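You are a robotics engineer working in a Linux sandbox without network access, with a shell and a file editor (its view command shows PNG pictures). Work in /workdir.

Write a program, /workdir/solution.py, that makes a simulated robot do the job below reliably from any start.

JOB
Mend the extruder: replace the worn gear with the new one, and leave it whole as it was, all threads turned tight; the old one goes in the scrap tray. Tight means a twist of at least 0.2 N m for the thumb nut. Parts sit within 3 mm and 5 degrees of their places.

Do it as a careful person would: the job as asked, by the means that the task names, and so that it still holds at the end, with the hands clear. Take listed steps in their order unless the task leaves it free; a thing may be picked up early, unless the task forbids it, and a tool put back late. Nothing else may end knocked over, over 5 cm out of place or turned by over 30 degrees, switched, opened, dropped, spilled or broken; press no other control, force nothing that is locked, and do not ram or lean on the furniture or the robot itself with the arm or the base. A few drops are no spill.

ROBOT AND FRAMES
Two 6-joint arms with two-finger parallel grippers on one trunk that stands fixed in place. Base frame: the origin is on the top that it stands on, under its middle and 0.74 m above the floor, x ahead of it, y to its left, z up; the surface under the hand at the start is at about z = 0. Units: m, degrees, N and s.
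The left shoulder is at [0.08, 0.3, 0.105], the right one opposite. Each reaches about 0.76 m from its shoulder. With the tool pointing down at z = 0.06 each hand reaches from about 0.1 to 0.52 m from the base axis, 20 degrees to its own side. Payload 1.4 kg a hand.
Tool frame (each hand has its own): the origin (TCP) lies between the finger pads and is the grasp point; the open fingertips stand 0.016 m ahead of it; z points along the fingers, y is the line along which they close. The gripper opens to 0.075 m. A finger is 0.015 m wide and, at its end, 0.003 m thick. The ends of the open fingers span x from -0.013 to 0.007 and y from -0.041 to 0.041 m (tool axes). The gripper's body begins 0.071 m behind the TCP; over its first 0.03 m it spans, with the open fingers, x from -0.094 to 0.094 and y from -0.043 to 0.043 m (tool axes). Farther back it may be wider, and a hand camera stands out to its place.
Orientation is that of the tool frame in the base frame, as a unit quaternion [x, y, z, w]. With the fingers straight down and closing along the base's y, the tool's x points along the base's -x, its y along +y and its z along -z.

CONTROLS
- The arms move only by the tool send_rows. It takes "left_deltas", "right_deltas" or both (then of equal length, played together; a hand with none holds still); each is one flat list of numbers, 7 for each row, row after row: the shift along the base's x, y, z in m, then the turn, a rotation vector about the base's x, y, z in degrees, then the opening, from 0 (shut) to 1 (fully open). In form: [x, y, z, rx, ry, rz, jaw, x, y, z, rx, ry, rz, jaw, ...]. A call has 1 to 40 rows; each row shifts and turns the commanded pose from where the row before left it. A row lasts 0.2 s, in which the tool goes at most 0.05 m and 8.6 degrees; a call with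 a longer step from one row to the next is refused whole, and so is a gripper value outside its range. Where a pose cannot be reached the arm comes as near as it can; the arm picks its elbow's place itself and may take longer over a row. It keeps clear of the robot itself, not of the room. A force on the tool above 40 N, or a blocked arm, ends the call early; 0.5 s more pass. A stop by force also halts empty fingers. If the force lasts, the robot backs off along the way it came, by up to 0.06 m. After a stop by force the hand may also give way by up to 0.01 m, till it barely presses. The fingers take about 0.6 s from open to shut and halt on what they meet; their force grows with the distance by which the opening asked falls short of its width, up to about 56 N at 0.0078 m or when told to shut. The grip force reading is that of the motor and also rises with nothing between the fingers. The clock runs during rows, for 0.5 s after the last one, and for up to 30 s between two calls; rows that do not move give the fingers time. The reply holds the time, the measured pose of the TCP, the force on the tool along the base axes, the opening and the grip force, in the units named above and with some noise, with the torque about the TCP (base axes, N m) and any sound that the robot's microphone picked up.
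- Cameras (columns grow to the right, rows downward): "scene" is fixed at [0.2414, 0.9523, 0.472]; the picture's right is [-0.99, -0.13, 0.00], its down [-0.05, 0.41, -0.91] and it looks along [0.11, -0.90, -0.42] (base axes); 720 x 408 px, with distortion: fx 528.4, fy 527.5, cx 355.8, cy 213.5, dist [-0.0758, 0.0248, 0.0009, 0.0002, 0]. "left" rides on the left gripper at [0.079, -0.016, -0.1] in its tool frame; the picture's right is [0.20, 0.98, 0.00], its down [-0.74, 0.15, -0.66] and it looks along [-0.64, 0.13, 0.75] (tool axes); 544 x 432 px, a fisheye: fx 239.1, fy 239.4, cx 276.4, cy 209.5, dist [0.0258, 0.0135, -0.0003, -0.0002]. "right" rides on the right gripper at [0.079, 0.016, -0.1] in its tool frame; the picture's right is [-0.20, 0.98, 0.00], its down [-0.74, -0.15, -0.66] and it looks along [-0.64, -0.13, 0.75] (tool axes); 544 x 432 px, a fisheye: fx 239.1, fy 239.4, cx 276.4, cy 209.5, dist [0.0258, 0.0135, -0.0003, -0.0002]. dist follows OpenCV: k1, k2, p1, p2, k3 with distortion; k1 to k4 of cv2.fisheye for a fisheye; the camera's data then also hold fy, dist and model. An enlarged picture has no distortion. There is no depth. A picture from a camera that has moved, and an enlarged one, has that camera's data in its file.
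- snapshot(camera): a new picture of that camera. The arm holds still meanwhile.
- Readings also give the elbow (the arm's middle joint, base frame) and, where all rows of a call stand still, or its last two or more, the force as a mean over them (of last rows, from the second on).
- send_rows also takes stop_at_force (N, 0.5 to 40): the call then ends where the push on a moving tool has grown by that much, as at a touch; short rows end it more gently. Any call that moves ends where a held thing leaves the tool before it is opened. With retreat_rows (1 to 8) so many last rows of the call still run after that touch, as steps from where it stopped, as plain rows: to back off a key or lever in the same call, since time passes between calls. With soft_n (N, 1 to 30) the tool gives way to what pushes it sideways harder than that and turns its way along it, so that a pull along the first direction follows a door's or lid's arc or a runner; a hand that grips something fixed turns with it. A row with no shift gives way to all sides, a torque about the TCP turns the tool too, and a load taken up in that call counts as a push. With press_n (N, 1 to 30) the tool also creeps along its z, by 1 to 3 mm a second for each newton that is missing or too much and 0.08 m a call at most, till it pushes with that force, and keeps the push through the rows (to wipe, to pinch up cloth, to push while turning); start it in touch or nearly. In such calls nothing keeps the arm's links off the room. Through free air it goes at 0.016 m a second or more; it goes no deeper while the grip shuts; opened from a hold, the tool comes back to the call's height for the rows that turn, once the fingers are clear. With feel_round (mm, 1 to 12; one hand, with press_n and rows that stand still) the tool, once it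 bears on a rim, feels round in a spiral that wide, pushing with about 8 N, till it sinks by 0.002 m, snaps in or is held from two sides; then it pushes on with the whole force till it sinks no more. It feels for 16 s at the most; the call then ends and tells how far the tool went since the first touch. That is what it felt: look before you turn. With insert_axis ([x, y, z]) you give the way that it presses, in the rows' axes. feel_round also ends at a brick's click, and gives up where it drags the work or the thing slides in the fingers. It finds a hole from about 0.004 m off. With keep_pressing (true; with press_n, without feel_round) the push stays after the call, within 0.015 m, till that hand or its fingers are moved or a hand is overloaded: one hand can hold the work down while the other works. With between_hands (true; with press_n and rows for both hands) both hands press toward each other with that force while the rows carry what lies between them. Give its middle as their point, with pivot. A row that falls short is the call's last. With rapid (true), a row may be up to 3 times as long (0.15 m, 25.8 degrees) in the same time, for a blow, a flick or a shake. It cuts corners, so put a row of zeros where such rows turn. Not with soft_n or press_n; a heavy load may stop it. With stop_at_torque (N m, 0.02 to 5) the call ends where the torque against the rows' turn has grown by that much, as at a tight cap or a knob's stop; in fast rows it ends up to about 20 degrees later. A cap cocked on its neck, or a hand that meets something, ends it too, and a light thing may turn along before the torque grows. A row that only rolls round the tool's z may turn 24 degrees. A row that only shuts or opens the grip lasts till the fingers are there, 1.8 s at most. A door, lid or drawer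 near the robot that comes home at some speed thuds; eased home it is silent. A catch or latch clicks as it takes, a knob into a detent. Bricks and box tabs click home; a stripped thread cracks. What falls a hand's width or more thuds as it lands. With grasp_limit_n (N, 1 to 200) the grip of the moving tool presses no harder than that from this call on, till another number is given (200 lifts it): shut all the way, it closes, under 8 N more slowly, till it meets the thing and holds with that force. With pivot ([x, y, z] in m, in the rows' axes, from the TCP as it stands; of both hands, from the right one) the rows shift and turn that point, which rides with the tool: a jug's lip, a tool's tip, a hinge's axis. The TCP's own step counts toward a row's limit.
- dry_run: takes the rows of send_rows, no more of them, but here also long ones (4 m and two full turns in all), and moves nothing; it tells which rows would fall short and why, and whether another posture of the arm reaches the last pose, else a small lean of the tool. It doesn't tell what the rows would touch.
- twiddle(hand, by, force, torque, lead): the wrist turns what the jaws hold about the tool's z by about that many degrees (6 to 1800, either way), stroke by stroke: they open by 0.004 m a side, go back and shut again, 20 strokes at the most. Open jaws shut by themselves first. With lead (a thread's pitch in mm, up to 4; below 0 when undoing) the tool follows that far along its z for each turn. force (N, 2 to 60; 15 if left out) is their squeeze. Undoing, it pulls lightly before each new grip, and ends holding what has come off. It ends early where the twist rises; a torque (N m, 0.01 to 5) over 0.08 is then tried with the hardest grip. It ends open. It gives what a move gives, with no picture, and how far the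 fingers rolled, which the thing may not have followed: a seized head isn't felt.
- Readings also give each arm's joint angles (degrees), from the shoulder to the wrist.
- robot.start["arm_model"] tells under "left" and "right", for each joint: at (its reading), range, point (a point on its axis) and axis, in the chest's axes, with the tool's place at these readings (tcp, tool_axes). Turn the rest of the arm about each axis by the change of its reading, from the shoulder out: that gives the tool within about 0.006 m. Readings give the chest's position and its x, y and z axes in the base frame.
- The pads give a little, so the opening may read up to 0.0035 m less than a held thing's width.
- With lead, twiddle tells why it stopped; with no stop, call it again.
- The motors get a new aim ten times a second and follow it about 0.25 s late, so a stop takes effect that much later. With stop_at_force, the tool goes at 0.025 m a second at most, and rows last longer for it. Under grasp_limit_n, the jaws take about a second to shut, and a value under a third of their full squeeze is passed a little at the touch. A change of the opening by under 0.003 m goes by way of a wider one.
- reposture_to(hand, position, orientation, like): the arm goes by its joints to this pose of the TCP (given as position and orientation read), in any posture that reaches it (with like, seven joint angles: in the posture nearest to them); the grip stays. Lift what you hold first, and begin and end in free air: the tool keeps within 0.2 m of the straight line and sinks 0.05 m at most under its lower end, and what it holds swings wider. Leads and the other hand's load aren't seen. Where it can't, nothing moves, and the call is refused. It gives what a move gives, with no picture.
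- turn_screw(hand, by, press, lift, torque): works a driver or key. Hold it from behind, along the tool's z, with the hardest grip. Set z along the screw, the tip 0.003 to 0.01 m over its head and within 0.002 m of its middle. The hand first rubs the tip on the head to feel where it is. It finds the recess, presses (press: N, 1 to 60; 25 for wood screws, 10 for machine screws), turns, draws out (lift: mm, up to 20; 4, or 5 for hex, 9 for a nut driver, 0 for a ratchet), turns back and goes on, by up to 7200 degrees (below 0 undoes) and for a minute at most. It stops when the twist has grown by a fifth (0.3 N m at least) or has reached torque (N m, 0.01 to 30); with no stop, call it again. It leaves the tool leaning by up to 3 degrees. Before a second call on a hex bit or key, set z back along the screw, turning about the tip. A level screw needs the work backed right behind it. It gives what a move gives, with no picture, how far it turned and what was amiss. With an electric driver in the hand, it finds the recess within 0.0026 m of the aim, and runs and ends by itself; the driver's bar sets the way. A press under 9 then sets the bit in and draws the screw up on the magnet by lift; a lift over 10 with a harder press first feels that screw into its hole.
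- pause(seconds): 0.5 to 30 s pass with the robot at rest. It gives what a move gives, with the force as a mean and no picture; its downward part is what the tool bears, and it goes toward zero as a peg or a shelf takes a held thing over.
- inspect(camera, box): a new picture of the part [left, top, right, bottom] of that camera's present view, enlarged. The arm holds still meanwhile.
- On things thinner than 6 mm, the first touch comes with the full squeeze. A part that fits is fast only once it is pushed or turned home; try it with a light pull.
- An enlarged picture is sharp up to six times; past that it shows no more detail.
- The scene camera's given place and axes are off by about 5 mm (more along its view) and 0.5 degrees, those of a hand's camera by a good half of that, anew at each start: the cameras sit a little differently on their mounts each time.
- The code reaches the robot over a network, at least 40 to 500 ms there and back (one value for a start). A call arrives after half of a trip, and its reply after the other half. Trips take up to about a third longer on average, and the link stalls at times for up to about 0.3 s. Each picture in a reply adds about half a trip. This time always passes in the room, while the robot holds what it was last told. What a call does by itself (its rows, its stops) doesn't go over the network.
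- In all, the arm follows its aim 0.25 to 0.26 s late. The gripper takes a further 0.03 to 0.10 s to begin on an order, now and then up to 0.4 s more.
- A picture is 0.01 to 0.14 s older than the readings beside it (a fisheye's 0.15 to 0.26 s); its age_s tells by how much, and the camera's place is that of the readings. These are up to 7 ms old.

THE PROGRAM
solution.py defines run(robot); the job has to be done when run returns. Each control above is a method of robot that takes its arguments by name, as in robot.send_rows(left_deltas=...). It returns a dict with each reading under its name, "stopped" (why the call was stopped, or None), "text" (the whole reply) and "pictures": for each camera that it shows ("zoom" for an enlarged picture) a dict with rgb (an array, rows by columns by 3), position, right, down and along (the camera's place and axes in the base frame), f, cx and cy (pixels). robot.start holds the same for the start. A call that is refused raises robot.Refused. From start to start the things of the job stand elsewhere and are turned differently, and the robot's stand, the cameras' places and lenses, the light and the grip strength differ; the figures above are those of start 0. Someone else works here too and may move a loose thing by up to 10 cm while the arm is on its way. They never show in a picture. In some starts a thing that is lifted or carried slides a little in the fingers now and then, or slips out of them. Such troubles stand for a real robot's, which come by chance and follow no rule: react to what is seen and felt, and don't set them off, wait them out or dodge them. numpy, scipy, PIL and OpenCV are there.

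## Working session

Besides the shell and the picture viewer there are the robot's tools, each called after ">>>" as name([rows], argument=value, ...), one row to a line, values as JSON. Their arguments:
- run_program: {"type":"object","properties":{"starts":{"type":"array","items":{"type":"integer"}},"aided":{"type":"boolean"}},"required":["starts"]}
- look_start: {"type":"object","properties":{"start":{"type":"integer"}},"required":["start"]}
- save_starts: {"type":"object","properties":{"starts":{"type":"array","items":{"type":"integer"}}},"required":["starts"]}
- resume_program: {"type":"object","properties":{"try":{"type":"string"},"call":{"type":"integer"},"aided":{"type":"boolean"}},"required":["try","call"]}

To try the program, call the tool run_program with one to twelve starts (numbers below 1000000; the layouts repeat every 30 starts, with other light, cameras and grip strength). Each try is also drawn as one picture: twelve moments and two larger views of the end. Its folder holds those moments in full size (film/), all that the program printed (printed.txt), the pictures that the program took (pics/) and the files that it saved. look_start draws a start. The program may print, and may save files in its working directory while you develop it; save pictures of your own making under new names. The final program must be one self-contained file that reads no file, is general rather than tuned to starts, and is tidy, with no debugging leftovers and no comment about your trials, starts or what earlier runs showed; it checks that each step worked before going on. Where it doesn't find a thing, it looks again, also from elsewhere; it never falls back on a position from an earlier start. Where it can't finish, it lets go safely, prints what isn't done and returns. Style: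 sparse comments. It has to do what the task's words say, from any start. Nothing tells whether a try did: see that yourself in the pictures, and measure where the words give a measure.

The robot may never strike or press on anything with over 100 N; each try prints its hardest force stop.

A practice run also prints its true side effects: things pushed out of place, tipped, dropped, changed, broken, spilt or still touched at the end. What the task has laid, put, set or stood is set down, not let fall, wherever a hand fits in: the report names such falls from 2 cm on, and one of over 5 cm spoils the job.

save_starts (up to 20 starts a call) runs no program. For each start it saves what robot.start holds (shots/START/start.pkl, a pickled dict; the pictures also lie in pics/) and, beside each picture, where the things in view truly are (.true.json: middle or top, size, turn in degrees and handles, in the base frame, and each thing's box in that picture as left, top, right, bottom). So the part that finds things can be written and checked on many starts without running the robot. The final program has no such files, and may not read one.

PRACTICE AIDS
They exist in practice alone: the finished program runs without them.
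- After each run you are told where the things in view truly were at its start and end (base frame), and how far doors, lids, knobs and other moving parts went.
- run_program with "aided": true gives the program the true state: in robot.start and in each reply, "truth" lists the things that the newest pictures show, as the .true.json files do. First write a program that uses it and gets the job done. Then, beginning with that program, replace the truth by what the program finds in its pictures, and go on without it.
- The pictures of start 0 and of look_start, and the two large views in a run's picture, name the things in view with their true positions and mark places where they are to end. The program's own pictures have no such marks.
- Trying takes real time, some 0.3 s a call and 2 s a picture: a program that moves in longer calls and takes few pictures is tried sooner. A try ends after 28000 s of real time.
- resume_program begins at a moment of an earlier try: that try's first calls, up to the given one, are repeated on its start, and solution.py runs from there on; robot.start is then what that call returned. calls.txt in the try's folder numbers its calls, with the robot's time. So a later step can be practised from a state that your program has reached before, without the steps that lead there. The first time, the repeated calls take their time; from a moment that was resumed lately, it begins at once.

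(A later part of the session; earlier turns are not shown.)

```bash
cd /workdir && ls && wc -l src/*.py && cat build.sh && cat src/10_geom.py src/20_shapes.py src/25_parts.py
```

```text
__pycache__
an.py
base0.py
build.sh
dev_head.py
devlog.py
ex1.py
ex2.py
ex3.py
ex4.py
ex5.py
items.pkl
lay.py
mont.py
pics
runs
shape0.py
shots
solution.py
src
start0
t1.py
t2.py
t3.py
t4.py
t5.py
t6.py
v
   97 src/10_geom.py
  134 src/20_shapes.py
   53 src/25_parts.py
  161 src/30_vision.py
  187 src/40_arm.py
  167 src/60_bench.py
   66 src/70_job.py
  865 total
#!/bin/bash
cat src/*.py dev_head.py "$@" devlog.py > solution.py; python3 -m py_compile solution.py; date
"""Swap the extruder's worn gear for the new one, guided by a hand camera."""
import itertools

import cv2
import numpy as np
from scipy.ndimage import gaussian_filter1d
from scipy.spatial import ConvexHull
from scipy.spatial.transform import Rotation

UP = np.array([0.0, 0.0, 1.0])
DOWN = np.diag([-1.0, 1.0, -1.0])
FULL_OPENING = 0.075
TIP = 0.016


class Failure(Exception):
    """A step that could not be done."""


# ---------------------------------------------------------------- geometry

def unit(v):
    v = np.asarray(v, float)
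    return v / (np.linalg.norm(v, axis=-1, keepdims=True) + 1e-12)


def norm(v):
    return float(np.linalg.norm(v))


def rot(vector):
    return cv2.Rodrigues(np.asarray(vector, float))[0]


def rotvec(R):
    return Rotation.from_matrix(R[:3, :3]).as_rotvec()


def about_z(degrees):
    return rot([0, 0, np.radians(degrees)])


def about_y(degrees):
    return rot([0, np.radians(degrees), 0])


def pose(R=None, p=(0, 0, 0)):
    T = np.eye(4)
    if R is not None:
        T[:3, :3] = R[:3, :3]
    T[:3, 3] = p
    return T


def inv(T):
    return pose(T.T, -T[:3, :3].T @ T[:3, 3])


def apply(T, points):
    return np.asarray(points, float) @ T[:3, :3].T + T[:3, 3]


def shifted(T, by):
    return pose(T, T[:3, 3] + by)


def twist(x, centre=np.zeros(3)):
    R = rot(x[3:])
    return pose(R, x[:3] + centre - R @ centre)


def gap(A, B):
    """Shift and turn that lead from pose B to pose A."""
    return np.r_[A[:3, 3] - B[:3, 3], rotvec(A[:3, :3] @ B[:3, :3].T)]


def heading(v):
    return float(np.degrees(np.arctan2(v[1], v[0])))


def tilt(T):
    return float(np.degrees(np.arccos(np.clip(T[2, 2], -1, 1))))


def corners(lo, hi):
    return np.array(list(itertools.product(*zip(lo, hi))), float)


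def spread(mm, degrees):
    """Standard deviations of a pose, in m and rad."""
    return np.r_[np.broadcast_to(mm, 3) * 1e-3, np.radians(np.broadcast_to(degrees, 3))]


def ramp(a, lo, hi):
    return np.clip((a - lo) / (hi - lo), 0, 1)


# ---------------------------------------------------------------- shapes (given in mm)
# outline(eye) gives points, tangents, outward normals and whether they lie on the silhouette;
# span(eye, rays) gives where each ray enters and leaves the shape.

class Box:
    def __init__(self, lo, hi, fillet, tone):
        self.lo, self.hi = np.array(lo) * 1e-3, np.array(hi) * 1e-3
        self.fillet, self.tone = fillet * 1e-3, tone
        lo, hi, axes, rows = self.lo + self.fillet, self.hi - self.fillet, np.eye(3), []
        for k, a, b in itertools.product(range(3), (-1, 1), (-1, 1)):
            u, v = a * axes[(k + 1) % 3], b * axes[(k + 2) % 3]
            n = max(2, round((hi[k] - lo[k]) / 0.0025))
            for s in (2 * np.arange(n) + 1) / n - 1:
                rows.append([(lo + hi) / 2 + (u + v + s * axes[k]) * (hi - lo) / 2, axes[k], u, v])
        self.edges = np.array(rows).transpose(1, 0, 2)

    def outline(self, eye):
        return rounded_edges(*self.edges, self.fillet, eye)

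    def span(self, eye, rays):
        inset = 0.3 * self.fillet
        a, b = (self.lo + inset - eye) / (rays + 1e-12), (self.hi - inset - eye) / (rays + 1e-12)
        return np.minimum(a, b).max(1), np.maximum(a, b).min(1)


class Cylinder:
    def __init__(self, x, radius, z0, z1, fillet, tone):
        self.centre, self.radius = np.array([x * 1e-3, 0, 0]), radius * 1e-3
        self.z, self.fillet, self.tone = np.array([z0, z1]) * 1e-3, fillet * 1e-3, tone
        rows = [[self.centre + (self.radius - self.fillet) * r + (z - s * self.fillet) * UP, np.cross(UP, r), r, s * UP]
                for s, z in zip((-1, 1), self.z) for r in circle(64 if radius > 8 else 16)]
        self.edges = np.array(rows).transpose(1, 0, 2)

    def outline(self, eye):
        pieces = [rounded_edges(*self.edges, self.fillet, eye)]
        d = (eye - self.centre)[:2]
        n = max(2, round((self.z[1] - self.z[0]) / 0.002))
        z = np.linspace(self.z[0] + self.fillet, self.z[1] - self.fillet, n + 2)[1:-1, None]
        from_side = norm(d) > self.radius + 0.15 * abs(eye[2] - self.z[1])
        for s in (-1, 1):
            a = np.arctan2(d[1], d[0]) + s * np.arccos(self.radius / max(norm(d), self.radius))
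            out = np.tile([np.cos(a), np.sin(a), 0], (n, 1))
            pieces.append((self.centre + self.radius * out + z * UP, np.tile(UP, (n, 1)), out, np.full(n, from_side)))
        return [np.concatenate(p) for p in zip(*pieces)]

    def span(self, eye, rays):
        inset, c = 0.3 * self.fillet, (eye - self.centre)[:2]
        a, b = (rays[:, :2] ** 2).sum(1) + 1e-15, rays[:, :2] @ c
        root = np.sqrt(np.maximum(b * b - a * (c @ c - (self.radius - inset) ** 2), 0))
        ends = (self.z + [inset, -inset] - eye[2]) / (rays[:, 2:] + 1e-12)
        return np.maximum((-b - root) / a, ends.min(1)), np.minimum((root - b) / a, ends.max(1))


class Curve:
    """An edge that hides nothing, seen from the side that it faces."""

    def __init__(self, points, tangents, outward, facing, tone):
        self.points, self.facing, self.tone = np.array(points) * 1e-3, np.array(facing), tone
        self.tangents = np.broadcast_to(unit(tangents), self.points.shape)
        self.outward = np.broadcast_to(unit(outward), self.points.shape)

    def outline(self, eye):
        return self.points, self.tangents, self.outward, unit(eye - self.points) @ self.facing > 0.2

    def span(self, eye, rays):
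        return np.ones(len(rays)), np.zeros(len(rays))


class Placed:
    """A shape that stands at T within a larger body."""

    def __init__(self, shape, T):
        self.shape, self.pose, self.tone = shape, T, shape.tone

    def outline(self, eye):
        points, tangents, outward, keep = self.shape.outline(apply(inv(self.pose), eye))
        R = self.pose[:3, :3]
        return apply(self.pose, points), tangents @ R.T, outward @ R.T, keep

    def span(self, eye, rays):
        return self.shape.span(apply(inv(self.pose), eye), rays @ self.pose[:3, :3])


class Block:
    """A convex obstacle."""

    def __init__(self, points, margin=0.0):
        self.points, self.margin = points, margin
        self.faces = ConvexHull(points).equations

    def distance(self, points):
        return (points @ self.faces[:, :3].T + self.faces[:, 3]).max(-1) - self.margin


def prism(x, radius, z0, z1):
    return np.vstack([[x, 0, z] + radius * circle(12) for z in (z0, z1)])


def circle(n):
    a = np.arange(n) * 2 * np.pi / n
    return np.c_[np.cos(a), np.sin(a), np.zeros(n)]


def rounded_edges(points, tangents, u, v, fillet, eye):
    out = unit(np.cross(tangents, points - eye))
    out *= np.sign((out * (u + v)).sum(1))[:, None]
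    return points + fillet * out, tangents, out, ((out * u).sum(1) > 0) & ((out * v).sum(1) > 0)


def hole(x, radius, z, side, tone):
    r = circle(20)
    return Curve([x, 0, z] + radius * r, np.cross(UP, r), -r, side * UP, tone)


def fingers(width):
    lines = []
    for s in (-1, 1):
        for a, b, out, n in (((7.2, 2.6, 14), (7.2, 7.56, -13.1), (0, s, 0), 24),
                             ((7.2, 7.56, -13.1), (7.6, 10.8, -22), (0, s, 0), 8),
                             ((5.5, 0.5, 16), (5.5, 1.7, 16), (1, 0, 1), 8)):
            points = (np.linspace(a, b, n) + [0, width * 500, 0]) * [1, s, 1]
            lines.append(Curve(points, points[-1] - points[0], out, (1, 0, 0), 'dark'))
    return lines


def finger_hulls(width):
    """Each finger as two convex pieces, in the tool frame."""
    tip = [(7, 0, 16), (7, 2.5, 16), (-8, 0, 16), (-8, 2.5, 16)]
    middle = [(7, 0, -13), (7, 7.6, -13), (-42, 0, -13), (-42, 7.6, -13)]
    root = [(11, 0, -60), (11, 28, -60), (-94, 0, -52), (-94, 20, -52)]
    return [(np.array(piece) * 1e-3 + [0, width / 2, 0]) * [1, s, 1]
            for s in (-1, 1) for piece in (tip + middle, middle + root)]


# The extruder's frame: origin on the bench under its middle, x from the gear toward the idler.
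STUD_X, STUD_TOP = 0.040, 0.082
SHAFT_X, SHAFT_TOP = -0.012, 0.066
DECK_TOP, POST_TOP, COVER_TOP = 0.038, 0.061, 0.071

BODY = [Box((-50, -35, 0), (50, 35, 5), 2, 'dark'),
        Box((-50, -25, 30), (50, 25, 38), 2.2, 'orange'),
        Box((30, -18, 35), (50, 18, 61), 2, 'orange'),
        Box((-50, -18, 35), (-30, 18, 61), 2, 'orange'),
        Box((26, -20, 2), (41, 20, 33), 2, None),
        Box((-33, -21, 4), (9, 21, 31), 2, None),
        Box((50, -11, 0), (71.7, 11, 4.4), 0.5, None),
        Box((-71.7, -11, 0), (-50, 11, 4.4), 0.5, None)]
COVER = [Box((-52, -22, -5), (52, 22, 5), 0, 'blue')] + [
    hole(x, 4.5, 5 * side, side, 'blue') for x in (-12, 12) for side in (-1, 1)]
NUT = [Cylinder(0, 13.4, -3, 8, 1.3, 'dark'), Cylinder(0, 8, -8, -2, 0.5, None)]
GEAR = [Cylinder(0, 12.3, -10.5, 10.5, 1.3, 'any')]


EXTRUDER_HULLS = [corners((-0.05, -0.035, 0), (0.05, 0.035, 0.005)), corners((-0.072, -0.011, 0), (0.072, 0.011, 0.008)),
                  corners((-0.05, -0.025, 0), (0.05, 0.025, DECK_TOP)),
                  corners((0.03, -0.018, 0), (0.05, 0.018, POST_TOP)), corners((-0.05, -0.018, 0), (-0.03, 0.018, POST_TOP)),
                  prism(STUD_X, 0.003, POST_TOP, STUD_TOP), prism(-STUD_X, 0.003, POST_TOP, STUD_TOP),
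                  prism(SHAFT_X, 0.004, DECK_TOP, SHAFT_TOP), prism(0.014, 0.011, DECK_TOP, POST_TOP)]
EXTRUDER_VIEW = np.vstack([corners((-0.058, -0.043, 0), (0.058, 0.043, 0)), corners((-0.06, -0.03, 0.06), (0.06, 0.03, 0.085))])
TRAY_HULL = corners((-0.065, -0.05, 0), (0.065, 0.05, 0.03))
TRAY_FLOOR = 0.004
LEAFLET_FACE = np.array([(-0.21, -0.0965, 0), (0.21, -0.0965, 0), (0.21, 0.03, 0.265), (-0.21, 0.03, 0.265)])
LEAFLET_HULL = np.vstack([LEAFLET_FACE, (-0.21, 0.0965, 0), (0.21, 0.0965, 0)])


class Part:
    """A loose part. Its frame is at its middle; the pads hold it `hold` above that."""

    def __init__(self, name, shapes, hull, tone, width, hold, seat):
        self.name, self.shapes, self.hull, self.tone, self.width, self.hold = name, shapes, hull, tone, width, hold
        self.half_height, self.round = hull[:, 2].max(), len(hull) > 8
        self.seat, self.pose, self.mounted = pose(p=seat), None, True


def make_nut(name, x):
    return Part(name, NUT, prism(0, 0.0135, -0.008, 0.008), 'dark', 0.0265, 0.002, (x, 0, COVER_TOP + 0.008))


def make_gear(name, tone):
    return Part(name, GEAR, prism(0, 0.0125, -0.0105, 0.0105), tone, 0.0245, 0.006, (SHAFT_X, 0, DECK_TOP + 0.0105))


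def make_cover():
    hull = corners((-0.052, -0.022, -0.005), (0.052, 0.022, 0.005))
    return Part('cover', COVER, hull, 'blue', 0.044, 0.004, (0, 0, POST_TOP + 0.005))
```

```bash
cd /workdir && cat src/30_vision.py src/40_arm.py
```

```text
# ---------------------------------------------------------------- pictures

class Picture:
    def __init__(self, data):
        self.rgb = np.asarray(data['rgb'], np.float32)
        u, _, vt = np.linalg.svd(np.c_[data['right'], data['down'], data['along']])
        self.pose = pose(u @ vt, data['position'])
        self.focal = np.array([data['f'], data.get('fy', data['f'])])
        self.centre = np.array([data['cx'], data['cy']])
        self.size = np.array(self.rgb.shape[1::-1])
        self.model = data.get('model')
        self.dist = np.asarray(data.get('dist', np.zeros(5)), float)
        self.hidden = np.zeros(self.rgb.shape[:2], np.uint8)
        self.tones = tone_maps(self.rgb)

    def pixels(self, points):
        P, k = apply(inv(self.pose), points), self.dist
        if self.model == 'fisheye':
            r = np.hypot(P[..., 0], P[..., 1]) + 1e-12
            t = np.arctan2(r, P[..., 2])
            xy = P[..., :2] * (t * np.polyval([*k[::-1], 1], t * t) / r)[..., None]
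        else:
            xy = P[..., :2] / np.maximum(P[..., 2:], 1e-3)
            if self.model:
                x, y = xy[..., 0], xy[..., 1]
                q = np.minimum(x * x + y * y, 1.2)
                g = 1 + q * (k[0] + q * (k[1] + q * k[4])) + 2 * k[2] * y + 2 * k[3] * x
                xy = np.stack([x * g + k[3] * q, y * g + k[2] * q], -1)
        return np.clip(xy * self.focal + self.centre, -2e4, 2e4)

    def rays(self, pixels):
        K = np.array([[self.focal[0], 0, self.centre[0]], [0, self.focal[1], self.centre[1]], [0, 0, 1]])
        undistort = cv2.fisheye.undistortPoints if self.model == 'fisheye' else cv2.undistortPoints
        xy = undistort(np.array(pixels, float).reshape(-1, 1, 2), K, self.dist).reshape(-1, 2)
        return unit(np.c_[xy, np.ones(len(xy))] @ self.pose[:3, :3].T)

    def at_height(self, pixels, z):
        rays, eye = self.rays(pixels), self.pose[:3, 3]
        return eye + rays * (z - eye[2]) / np.minimum(rays[:, 2:], -1e-3)

    def sample(self, image, pixels):
        u, v = np.moveaxis(np.clip(np.rint(pixels), 0, self.size - 1).astype(int), -1, 0)
        return image[v, u]

    def shows(self, pixels):
        inside = (pixels > 3).all(-1) & (pixels < self.size - 4).all(-1)
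        return inside & (self.sample(self.hidden, pixels) == 0)

    def scale(self, point):
        """Pixels to a metre at that point."""
        across = 1e-3 * unit(np.cross(point - self.pose[:3, 3], self.pose[:3, 1]))
        return norm(self.pixels(point + across) - self.pixels(point)) * 1e3

    def silhouette(self, points, margin=0):
        mask = np.zeros_like(self.hidden)
        hull = cv2.convexHull(np.rint(self.pixels(points)).astype(np.int32))
        cv2.fillConvexPoly(mask, hull, 1)
        if margin:
            cv2.polylines(mask, [hull], True, 1, 2 * int(margin) + 1)
        return mask

    def box_around(self, points):
        uv = self.pixels(points)
        lo = np.clip(uv.min(0), 0, self.size - 24)
        hi = np.clip(uv.max(0), lo + 24, self.size)
        return [int(v) for v in (*lo, *hi)]


def tone_maps(rgb):
    """How much each pixel looks like each of the colours of the job, from 0 to 1."""
    r, g, b = cv2.split(cv2.GaussianBlur(rgb, (0, 0), 0.8))
    top, low = np.maximum(np.maximum(r, g), b), np.minimum(np.minimum(r, g), b)
    return {
        'blue': ramp((b - r) / (top + 15), 0.2, 0.45),
        'orange': ramp((r - b) / (top + 5), 0.68, 0.8) * ramp(g / (r + 1), 0.55, 0.48) * ramp((g - b) / (r + 1), 0.08, 0.16),
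        'dark': ramp(top, 130, 90) * ramp((top - low) / (top + 20), 0.4, 0.25),
        'any': np.ones_like(top),
    }


def visible_outline(picture, shapes, T, others):
    """Points on the outline of a body that the picture should show, with their normals in it."""
    eye = picture.pose[:3, 3]
    drawn = [s for s in shapes if s.tone]
    pieces = [s.outline(apply(inv(T), eye)) for s in drawn]
    owner = np.concatenate([np.full(len(p[0]), i) for i, p in enumerate(pieces)])
    P, tangents, outward, keep = (np.concatenate(p) for p in zip(*pieces))
    P, tangents, outward, owner = P[keep], tangents[keep], outward[keep], owner[keep]
    uv = picture.pixels(apply(T, P))
    keep = picture.shows(uv)
    for k, (group, U) in enumerate([(shapes, T), *others]):
        origin = apply(inv(U), eye)
        rays = apply(inv(U) @ T, P) - origin
        limit = 1 - 0.001 / np.linalg.norm(rays, axis=1)
        for shape in group:
            enter, leave = shape.span(origin, rays)
            own = owner == (drawn.index(shape) if k == 0 and shape.tone else -1)
            keep &= own | (enter >= leave) | (enter >= limit)
    normals = unit(picture.pixels(apply(T, P + 1e-4 * tangents)) - uv)[:, ::-1] * [1, -1]
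    normals *= np.sign(((picture.pixels(apply(T, P + 1e-4 * outward)) - uv) * normals).sum(1))[:, None]
    return P[keep], uv[keep], normals[keep], np.array([s.tone for s in drawn])[owner[keep]]


def nearest_edges(picture, uv, normals, tones, reach):
    """Where each outline point meets an edge with its colour inside, and how sure that is."""
    steps = np.arange(-reach - 3, reach + 3.01, 0.5)
    grid = (uv[:, None] + steps[:, None] * normals[:, None]).astype(np.float32)
    along = (normals[:, None, ::-1] * [1.5, -1.5]).astype(np.float32)
    profile = sum(cv2.remap(picture.rgb, grid + k * along, None, cv2.INTER_LINEAR, borderMode=cv2.BORDER_REPLICATE)
                  for k in (-1, 0, 1)) / 3
    slope = 2 * np.linalg.norm(gaussian_filter1d(profile, 1.6, axis=1, order=1), axis=2)
    match = np.zeros(slope.shape)
    for tone in set(tones):
        match[tones == tone] = cv2.remap(picture.tones[tone], grid[tones == tone], None, cv2.INTER_LINEAR)
    inner, outer = match[:, 1:-11], match[:, 11:-1] * (tones != 'any')[:, None]
    before, here, after, steps = slope[:, 5:-7], slope[:, 6:-6], slope[:, 7:-5], steps[6:-6]
    score = here / (here + 8) * (0.05 + inner) * (1 - 0.6 * outer) * ((here >= before) & (here > after))
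    i = np.arange(len(uv)), (score * np.exp(-0.5 * (steps / reach) ** 2)).argmax(1)
    fine = 0.25 * (before[i] - after[i]) / np.minimum(before[i] + after[i] - 2 * here[i], -1e-6)
    return uv + (steps[i[1]] + np.clip(fine, -0.5, 0.5))[:, None] * normals, score[i]


class Fit:
    """The pose at which a body's outline lies on the edges of the pictures.

    The guess may be off by sigma, in the body's axes; reach (m) is how far edges are sought.
    """

    def __init__(self, pictures, shapes, guess, sigma, reach, others=(), start=None):
        x = np.zeros(6) if start is None else gap(inv(guess) @ start, np.eye(4))
        self.pose, self.quality, self.count, self.information = guess @ twist(x), 0.0, 0, np.zeros((6, 6))
        prior = np.diag(sigma ** -2.0)
        for share in (1, 0.7, 0.5, 0.3, 0.15, 0, 0):
            seen = []
            for picture in pictures:
                P, uv, normals, tones = visible_outline(picture, shapes, self.pose, others)
                width = max(3, round(share * reach * picture.scale(self.pose[:3, 3])))
                if len(P):
                    seen.append((picture, P, normals, *nearest_edges(picture, uv, normals, tones, width), width))
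            if not seen:
                return
            score = np.concatenate([s[4] for s in seen])
            width = np.concatenate([np.full(len(s[1]), s[5]) for s in seen])

            def misses(x):
                T = guess @ twist(x)
                return np.concatenate([((p.pixels(apply(T, P)) - found) * n).sum(1) for p, P, n, found, _, _ in seen])

            for tight in (0.7, 0.45, 0.3, 0.3):
                r = misses(x)
                J = np.stack([(misses(x + e) - r) / 1e-5 for e in 1e-5 * np.eye(6)], 1)
                weight = score / (1 + (r / (tight * width)) ** 2) ** 2 * (3 / width) ** 2
                self.information = J.T @ (J * weight[:, None])
                x = x - np.linalg.solve(self.information + prior, J.T @ (weight * r) + prior @ x)
            self.pose = guess @ twist(x)
        good = (np.abs(misses(x)) < 1.6) & (score > 0.12)
        self.quality, self.count = float(good.mean()), int(good.sum())
        self.debug = seen, good  #DEV
        dev_fit(self)  #DEV


# ---------------------------------------------------------------- one arm

MOVING_JOINTS = [0, 1, 3, 4, 5, 6]


class Arm:
    """Kinematics, a running estimate of how the true hand differs from its readings, and moves."""

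    def __init__(self, robot, side):
        self.robot, self.side = robot, side
        start = robot.start
        model = start['arm_model'][side]
        chest = pose(np.array(start['chest axes']).T, start['chest position'])
        self.zero = np.radians(np.array(model['at'])[MOVING_JOINTS])
        self.limits = np.radians(np.array(model['range'])[MOVING_JOINTS])
        self.points = apply(chest, np.array(model['point'])[MOVING_JOINTS])
        self.axes = unit(np.array(model['axis'])[MOVING_JOINTS] @ chest[:3, :3].T)
        self.home = chest @ pose(Rotation.from_matrix(np.array(model['tool_axes']).T).as_matrix(), model['tcp'])
        self.foot = self.points[0] * [1, 1, 0]
        # Errors: of the arm as a whole (about the anchor), of each joint's zero, and of the tool.
        self.errors = np.zeros(18)
        self.doubt = np.diag(np.r_[spread(20, (1, 1, 3)), np.radians([1, 1, 1, 3, 2, 3]), spread(1.5, 0.4)] ** 2)
        self.anchor = self.home[:3, 3]
        self.note(start)
        self.aim, self.jaw = self.reading, self.width
        self.lens = Picture(start['pictures'][side])
        self.mount = inv(self.reading) @ self.lens.pose

    def chain(self, q):
        T, points, axes = np.eye(4), [], []
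        for point, axis, angle in zip(self.points, self.axes, q - self.zero):
            points.append(T[:3, :3] @ point + T[:3, 3])
            axes.append(T[:3, :3] @ axis)
            R = rot(axis * angle)
            T = T @ pose(R, point - R @ point)
        return T @ self.home, np.array(points), np.array(axes)

    def inverse(self, T, q):
        for _ in range(25):
            here, points, axes = self.chain(q)
            miss = gap(T, here)
            if np.abs(miss).max() < 1e-5:
                return (q + np.pi) % (2 * np.pi) - np.pi
            J = np.r_[np.cross(axes, here[:3, 3] - points).T, axes.T]
            step = np.linalg.solve(J.T @ J + 1e-6 * np.eye(6), J.T @ miss)
            q = q + step * min(1, 0.6 / np.abs(step).max())
        return None

    def tool_at(self, q, errors=None):
        e = self.errors if errors is None else errors
        return twist(e[:6], self.anchor) @ self.chain(q + e[6:12])[0] @ twist(e[12:])

    def joints_for(self, T, slack=1.0):
        """Joint readings that bring the true tool to T, or None where they come within slack degrees of an end."""
        e = self.errors
        seed = self.zero.copy()
        seed[0] += np.radians(heading(T[:3, 3] - self.foot) - heading(self.home[:3, 3] - self.foot)) * self.axes[0, 2]
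        q = self.inverse(inv(twist(e[:6], self.anchor)) @ T @ inv(twist(e[12:])), seed)
        return None if q is None or self.slack(q - e[6:12]) < slack else q - e[6:12]

    def slack(self, q):
        return float(np.degrees(min((q - self.limits[:, 0]).min(), (self.limits[:, 1] - q).min())))

    @property
    def tool(self):
        return self.tool_at(self.q)

    def learn(self, T, seen, information):
        """Update the errors: a body that stands at T was seen at `seen` by the hand's camera."""
        in_hand = inv(self.tool) @ seen
        self.doubt[:6, :6] += np.diag(spread(0.25, 0.06) ** 2)
        noise = np.linalg.inv(information + np.diag(spread(30, 20) ** -2.0)) + np.diag(spread(0.1, 0.1) ** 2)
        e = self.errors

        def miss(errors):
            return gap(inv(T) @ self.tool_at(self.q, errors) @ in_hand, np.eye(4))

        for _ in range(3):
            r = miss(e)
            H = np.stack([(miss(e + d) - r) / 1e-5 for d in 1e-5 * np.eye(18)], 1)
            gain = self.doubt @ H.T @ np.linalg.inv(H @ self.doubt @ H.T + noise)
            e = self.errors - gain @ (r + H @ (self.errors - e))
        dev('learn', fmt(miss(self.errors)), '->', fmt(miss(e)), 'sd', fmt(np.sqrt(np.diag(noise))))  #DEV
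        self.errors, self.doubt = e, self.doubt - gain @ H @ self.doubt

    def note(self, reply):
        side = self.side
        self.reading = pose(Rotation.from_quat(reply[side + '_orientation']).as_matrix(), reply[side + '_position'])
        rounded = np.radians(np.array(reply[side + '_joint angles'])[MOVING_JOINTS])
        exact = self.inverse(self.reading, rounded)
        self.q = rounded if exact is None else (rounded + 2 * exact) / 3
        self.width = reply[side + '_grip_width']
        self.force = np.array(reply[side + '_contact_force'])
        self.moment = np.array(reply[side + '_moment'])
        self.stopped = reply['stopped']

    def follow(self, path, speed=0.03, turn=8.0, rest=1, **options):
        """Go through a path of joint readings and openings, by at most speed (m) and turn (degrees) a row."""
        rows, aim = [], self.aim
        for item in [*path, *[None] * rest]:
            step = np.zeros(6)
            if isinstance(item, np.ndarray):
                goal = self.chain(item)[0]
                step, aim = gap(goal, aim), goal
                step[3:] = np.degrees(step[3:])
            elif item is not None:
                self.jaw = item
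            n = int(max(norm(step[:3]) / speed, norm(step[3:]) / turn)) + 1
            rows += [[*(step / n).tolist(), min(1.0, self.jaw / FULL_OPENING)]] * n
        if turn > 8.5:
            options['rapid'] = True
        for i in range(0, len(rows), 40):
            deltas = [v for row in rows[i:i + 40] for v in row]
            self.note(self.robot.send_rows(**{self.side + '_deltas': deltas}, **options))
            if self.stopped:
                dev('stopped:', self.stopped)  #DEV
                self.aim = self.reading
                return False
        self.aim = aim
        return True

    def path(self, poses):
        path = [self.joints_for(T, -1.0) for T in poses]
        if any(q is None for q in path):
            raise Failure('a pose is out of reach')
        return path

    def line(self, T, speed=0.01, **options):
        """Move the true tool straight to T."""
        here = self.tool
        step = gap(T, here)
        n = int(max(norm(step[:3]) / 0.02, norm(step[3:]) / 0.12)) + 1
        return self.follow(self.path(twist(step * (k + 1) / n, here[:3, 3]) @ here for k in range(n)), speed, **options)

    def settle(self, T, within=0.0004):
        """Make up for the joints' friction until the tool is at T."""
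        goal = T
        for _ in range(6):
            miss = gap(T, self.tool)
            if norm(miss[:2]) < within and abs(miss[2]) < 2 * within:
                break
            goal = twist(np.clip(0.8 * miss, -0.003, 0.003), goal[:3, 3]) @ goal
            self.line(goal)
        dev('settle', _, fmt(gap(T, self.tool)))  #DEV

    def grip(self, width, **options):
        self.follow([width], **options)

    def spheres(self, q, width):
        """Centres and radii that outline the fingers, hand, camera, wrist and forearm."""
        tips = [(x, s * (width * 500 + y), z, 0.5) for s in (-1, 1)
                for z, back, thick in ((16, -8, 2.5), (11, -14, 3.3), (6, -20, 4), (0, -27, 5), (-13, -42, 8),
                                       (-30, -62, 14), (-50, -94, 22))
                for x in np.linspace(back, 7, 4) for y in (0, thick)]
        palm = [(x, y, -75, 22) for x in (-80, -45, -5) for y in (-40, 0, 40)]
        hand = np.array(tips + palm + [(-45, 0, z, 35) for z in (-110, -140, -170, -200)] + [(35, 0, -118, 22)]) * 1e-3
        hand = np.vstack([hand, [*apply(self.mount, (0, 0, -0.008)), 0.022]])
        joints = apply(twist(self.errors[:6], self.anchor), self.chain(q + self.errors[6:12])[1])
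        limb = np.vstack([np.linspace(joints[2], joints[3], 5), joints[4]])
        return np.vstack([apply(self.tool_at(q), hand[:, :3]), limb]), np.r_[hand[:, 3], np.full(len(limb), 0.045)]

    def picture(self, points=None):
        """A picture from the hand, enlarged round the points if any, with the fingers masked."""
        self.lens.pose = self.tool @ self.mount
        if points is None:
            data = self.robot.snapshot(camera=self.side)['pictures'][self.side]
        else:
            data = self.robot.inspect(camera=self.side, box=self.lens.box_around(points))['pictures']['zoom']
        picture = Picture(data)
        picture.pose = self.lens.pose
        margin = 2 + 0.0007 * picture.scale(self.tool[:3, 3])
        for hull in finger_hulls(self.width):
            picture.hidden |= picture.silhouette(apply(self.tool, hull), margin)
        return picture

    def find_fingers(self):
        """Correct the camera's place on the hand by where it sees the fingertips."""
        tool = self.tool
        picture = self.picture(apply(tool, corners((0, -0.05, -0.02), (0.01, 0.05, 0.03))))
        picture.hidden[:] = 0
        fit = Fit([picture], fingers(self.width), tool, spread(4, 0.05), 0.008)
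        if fit.quality < 0.7:
            return False
        self.mount = inv(fit.pose) @ picture.pose
        return True
```

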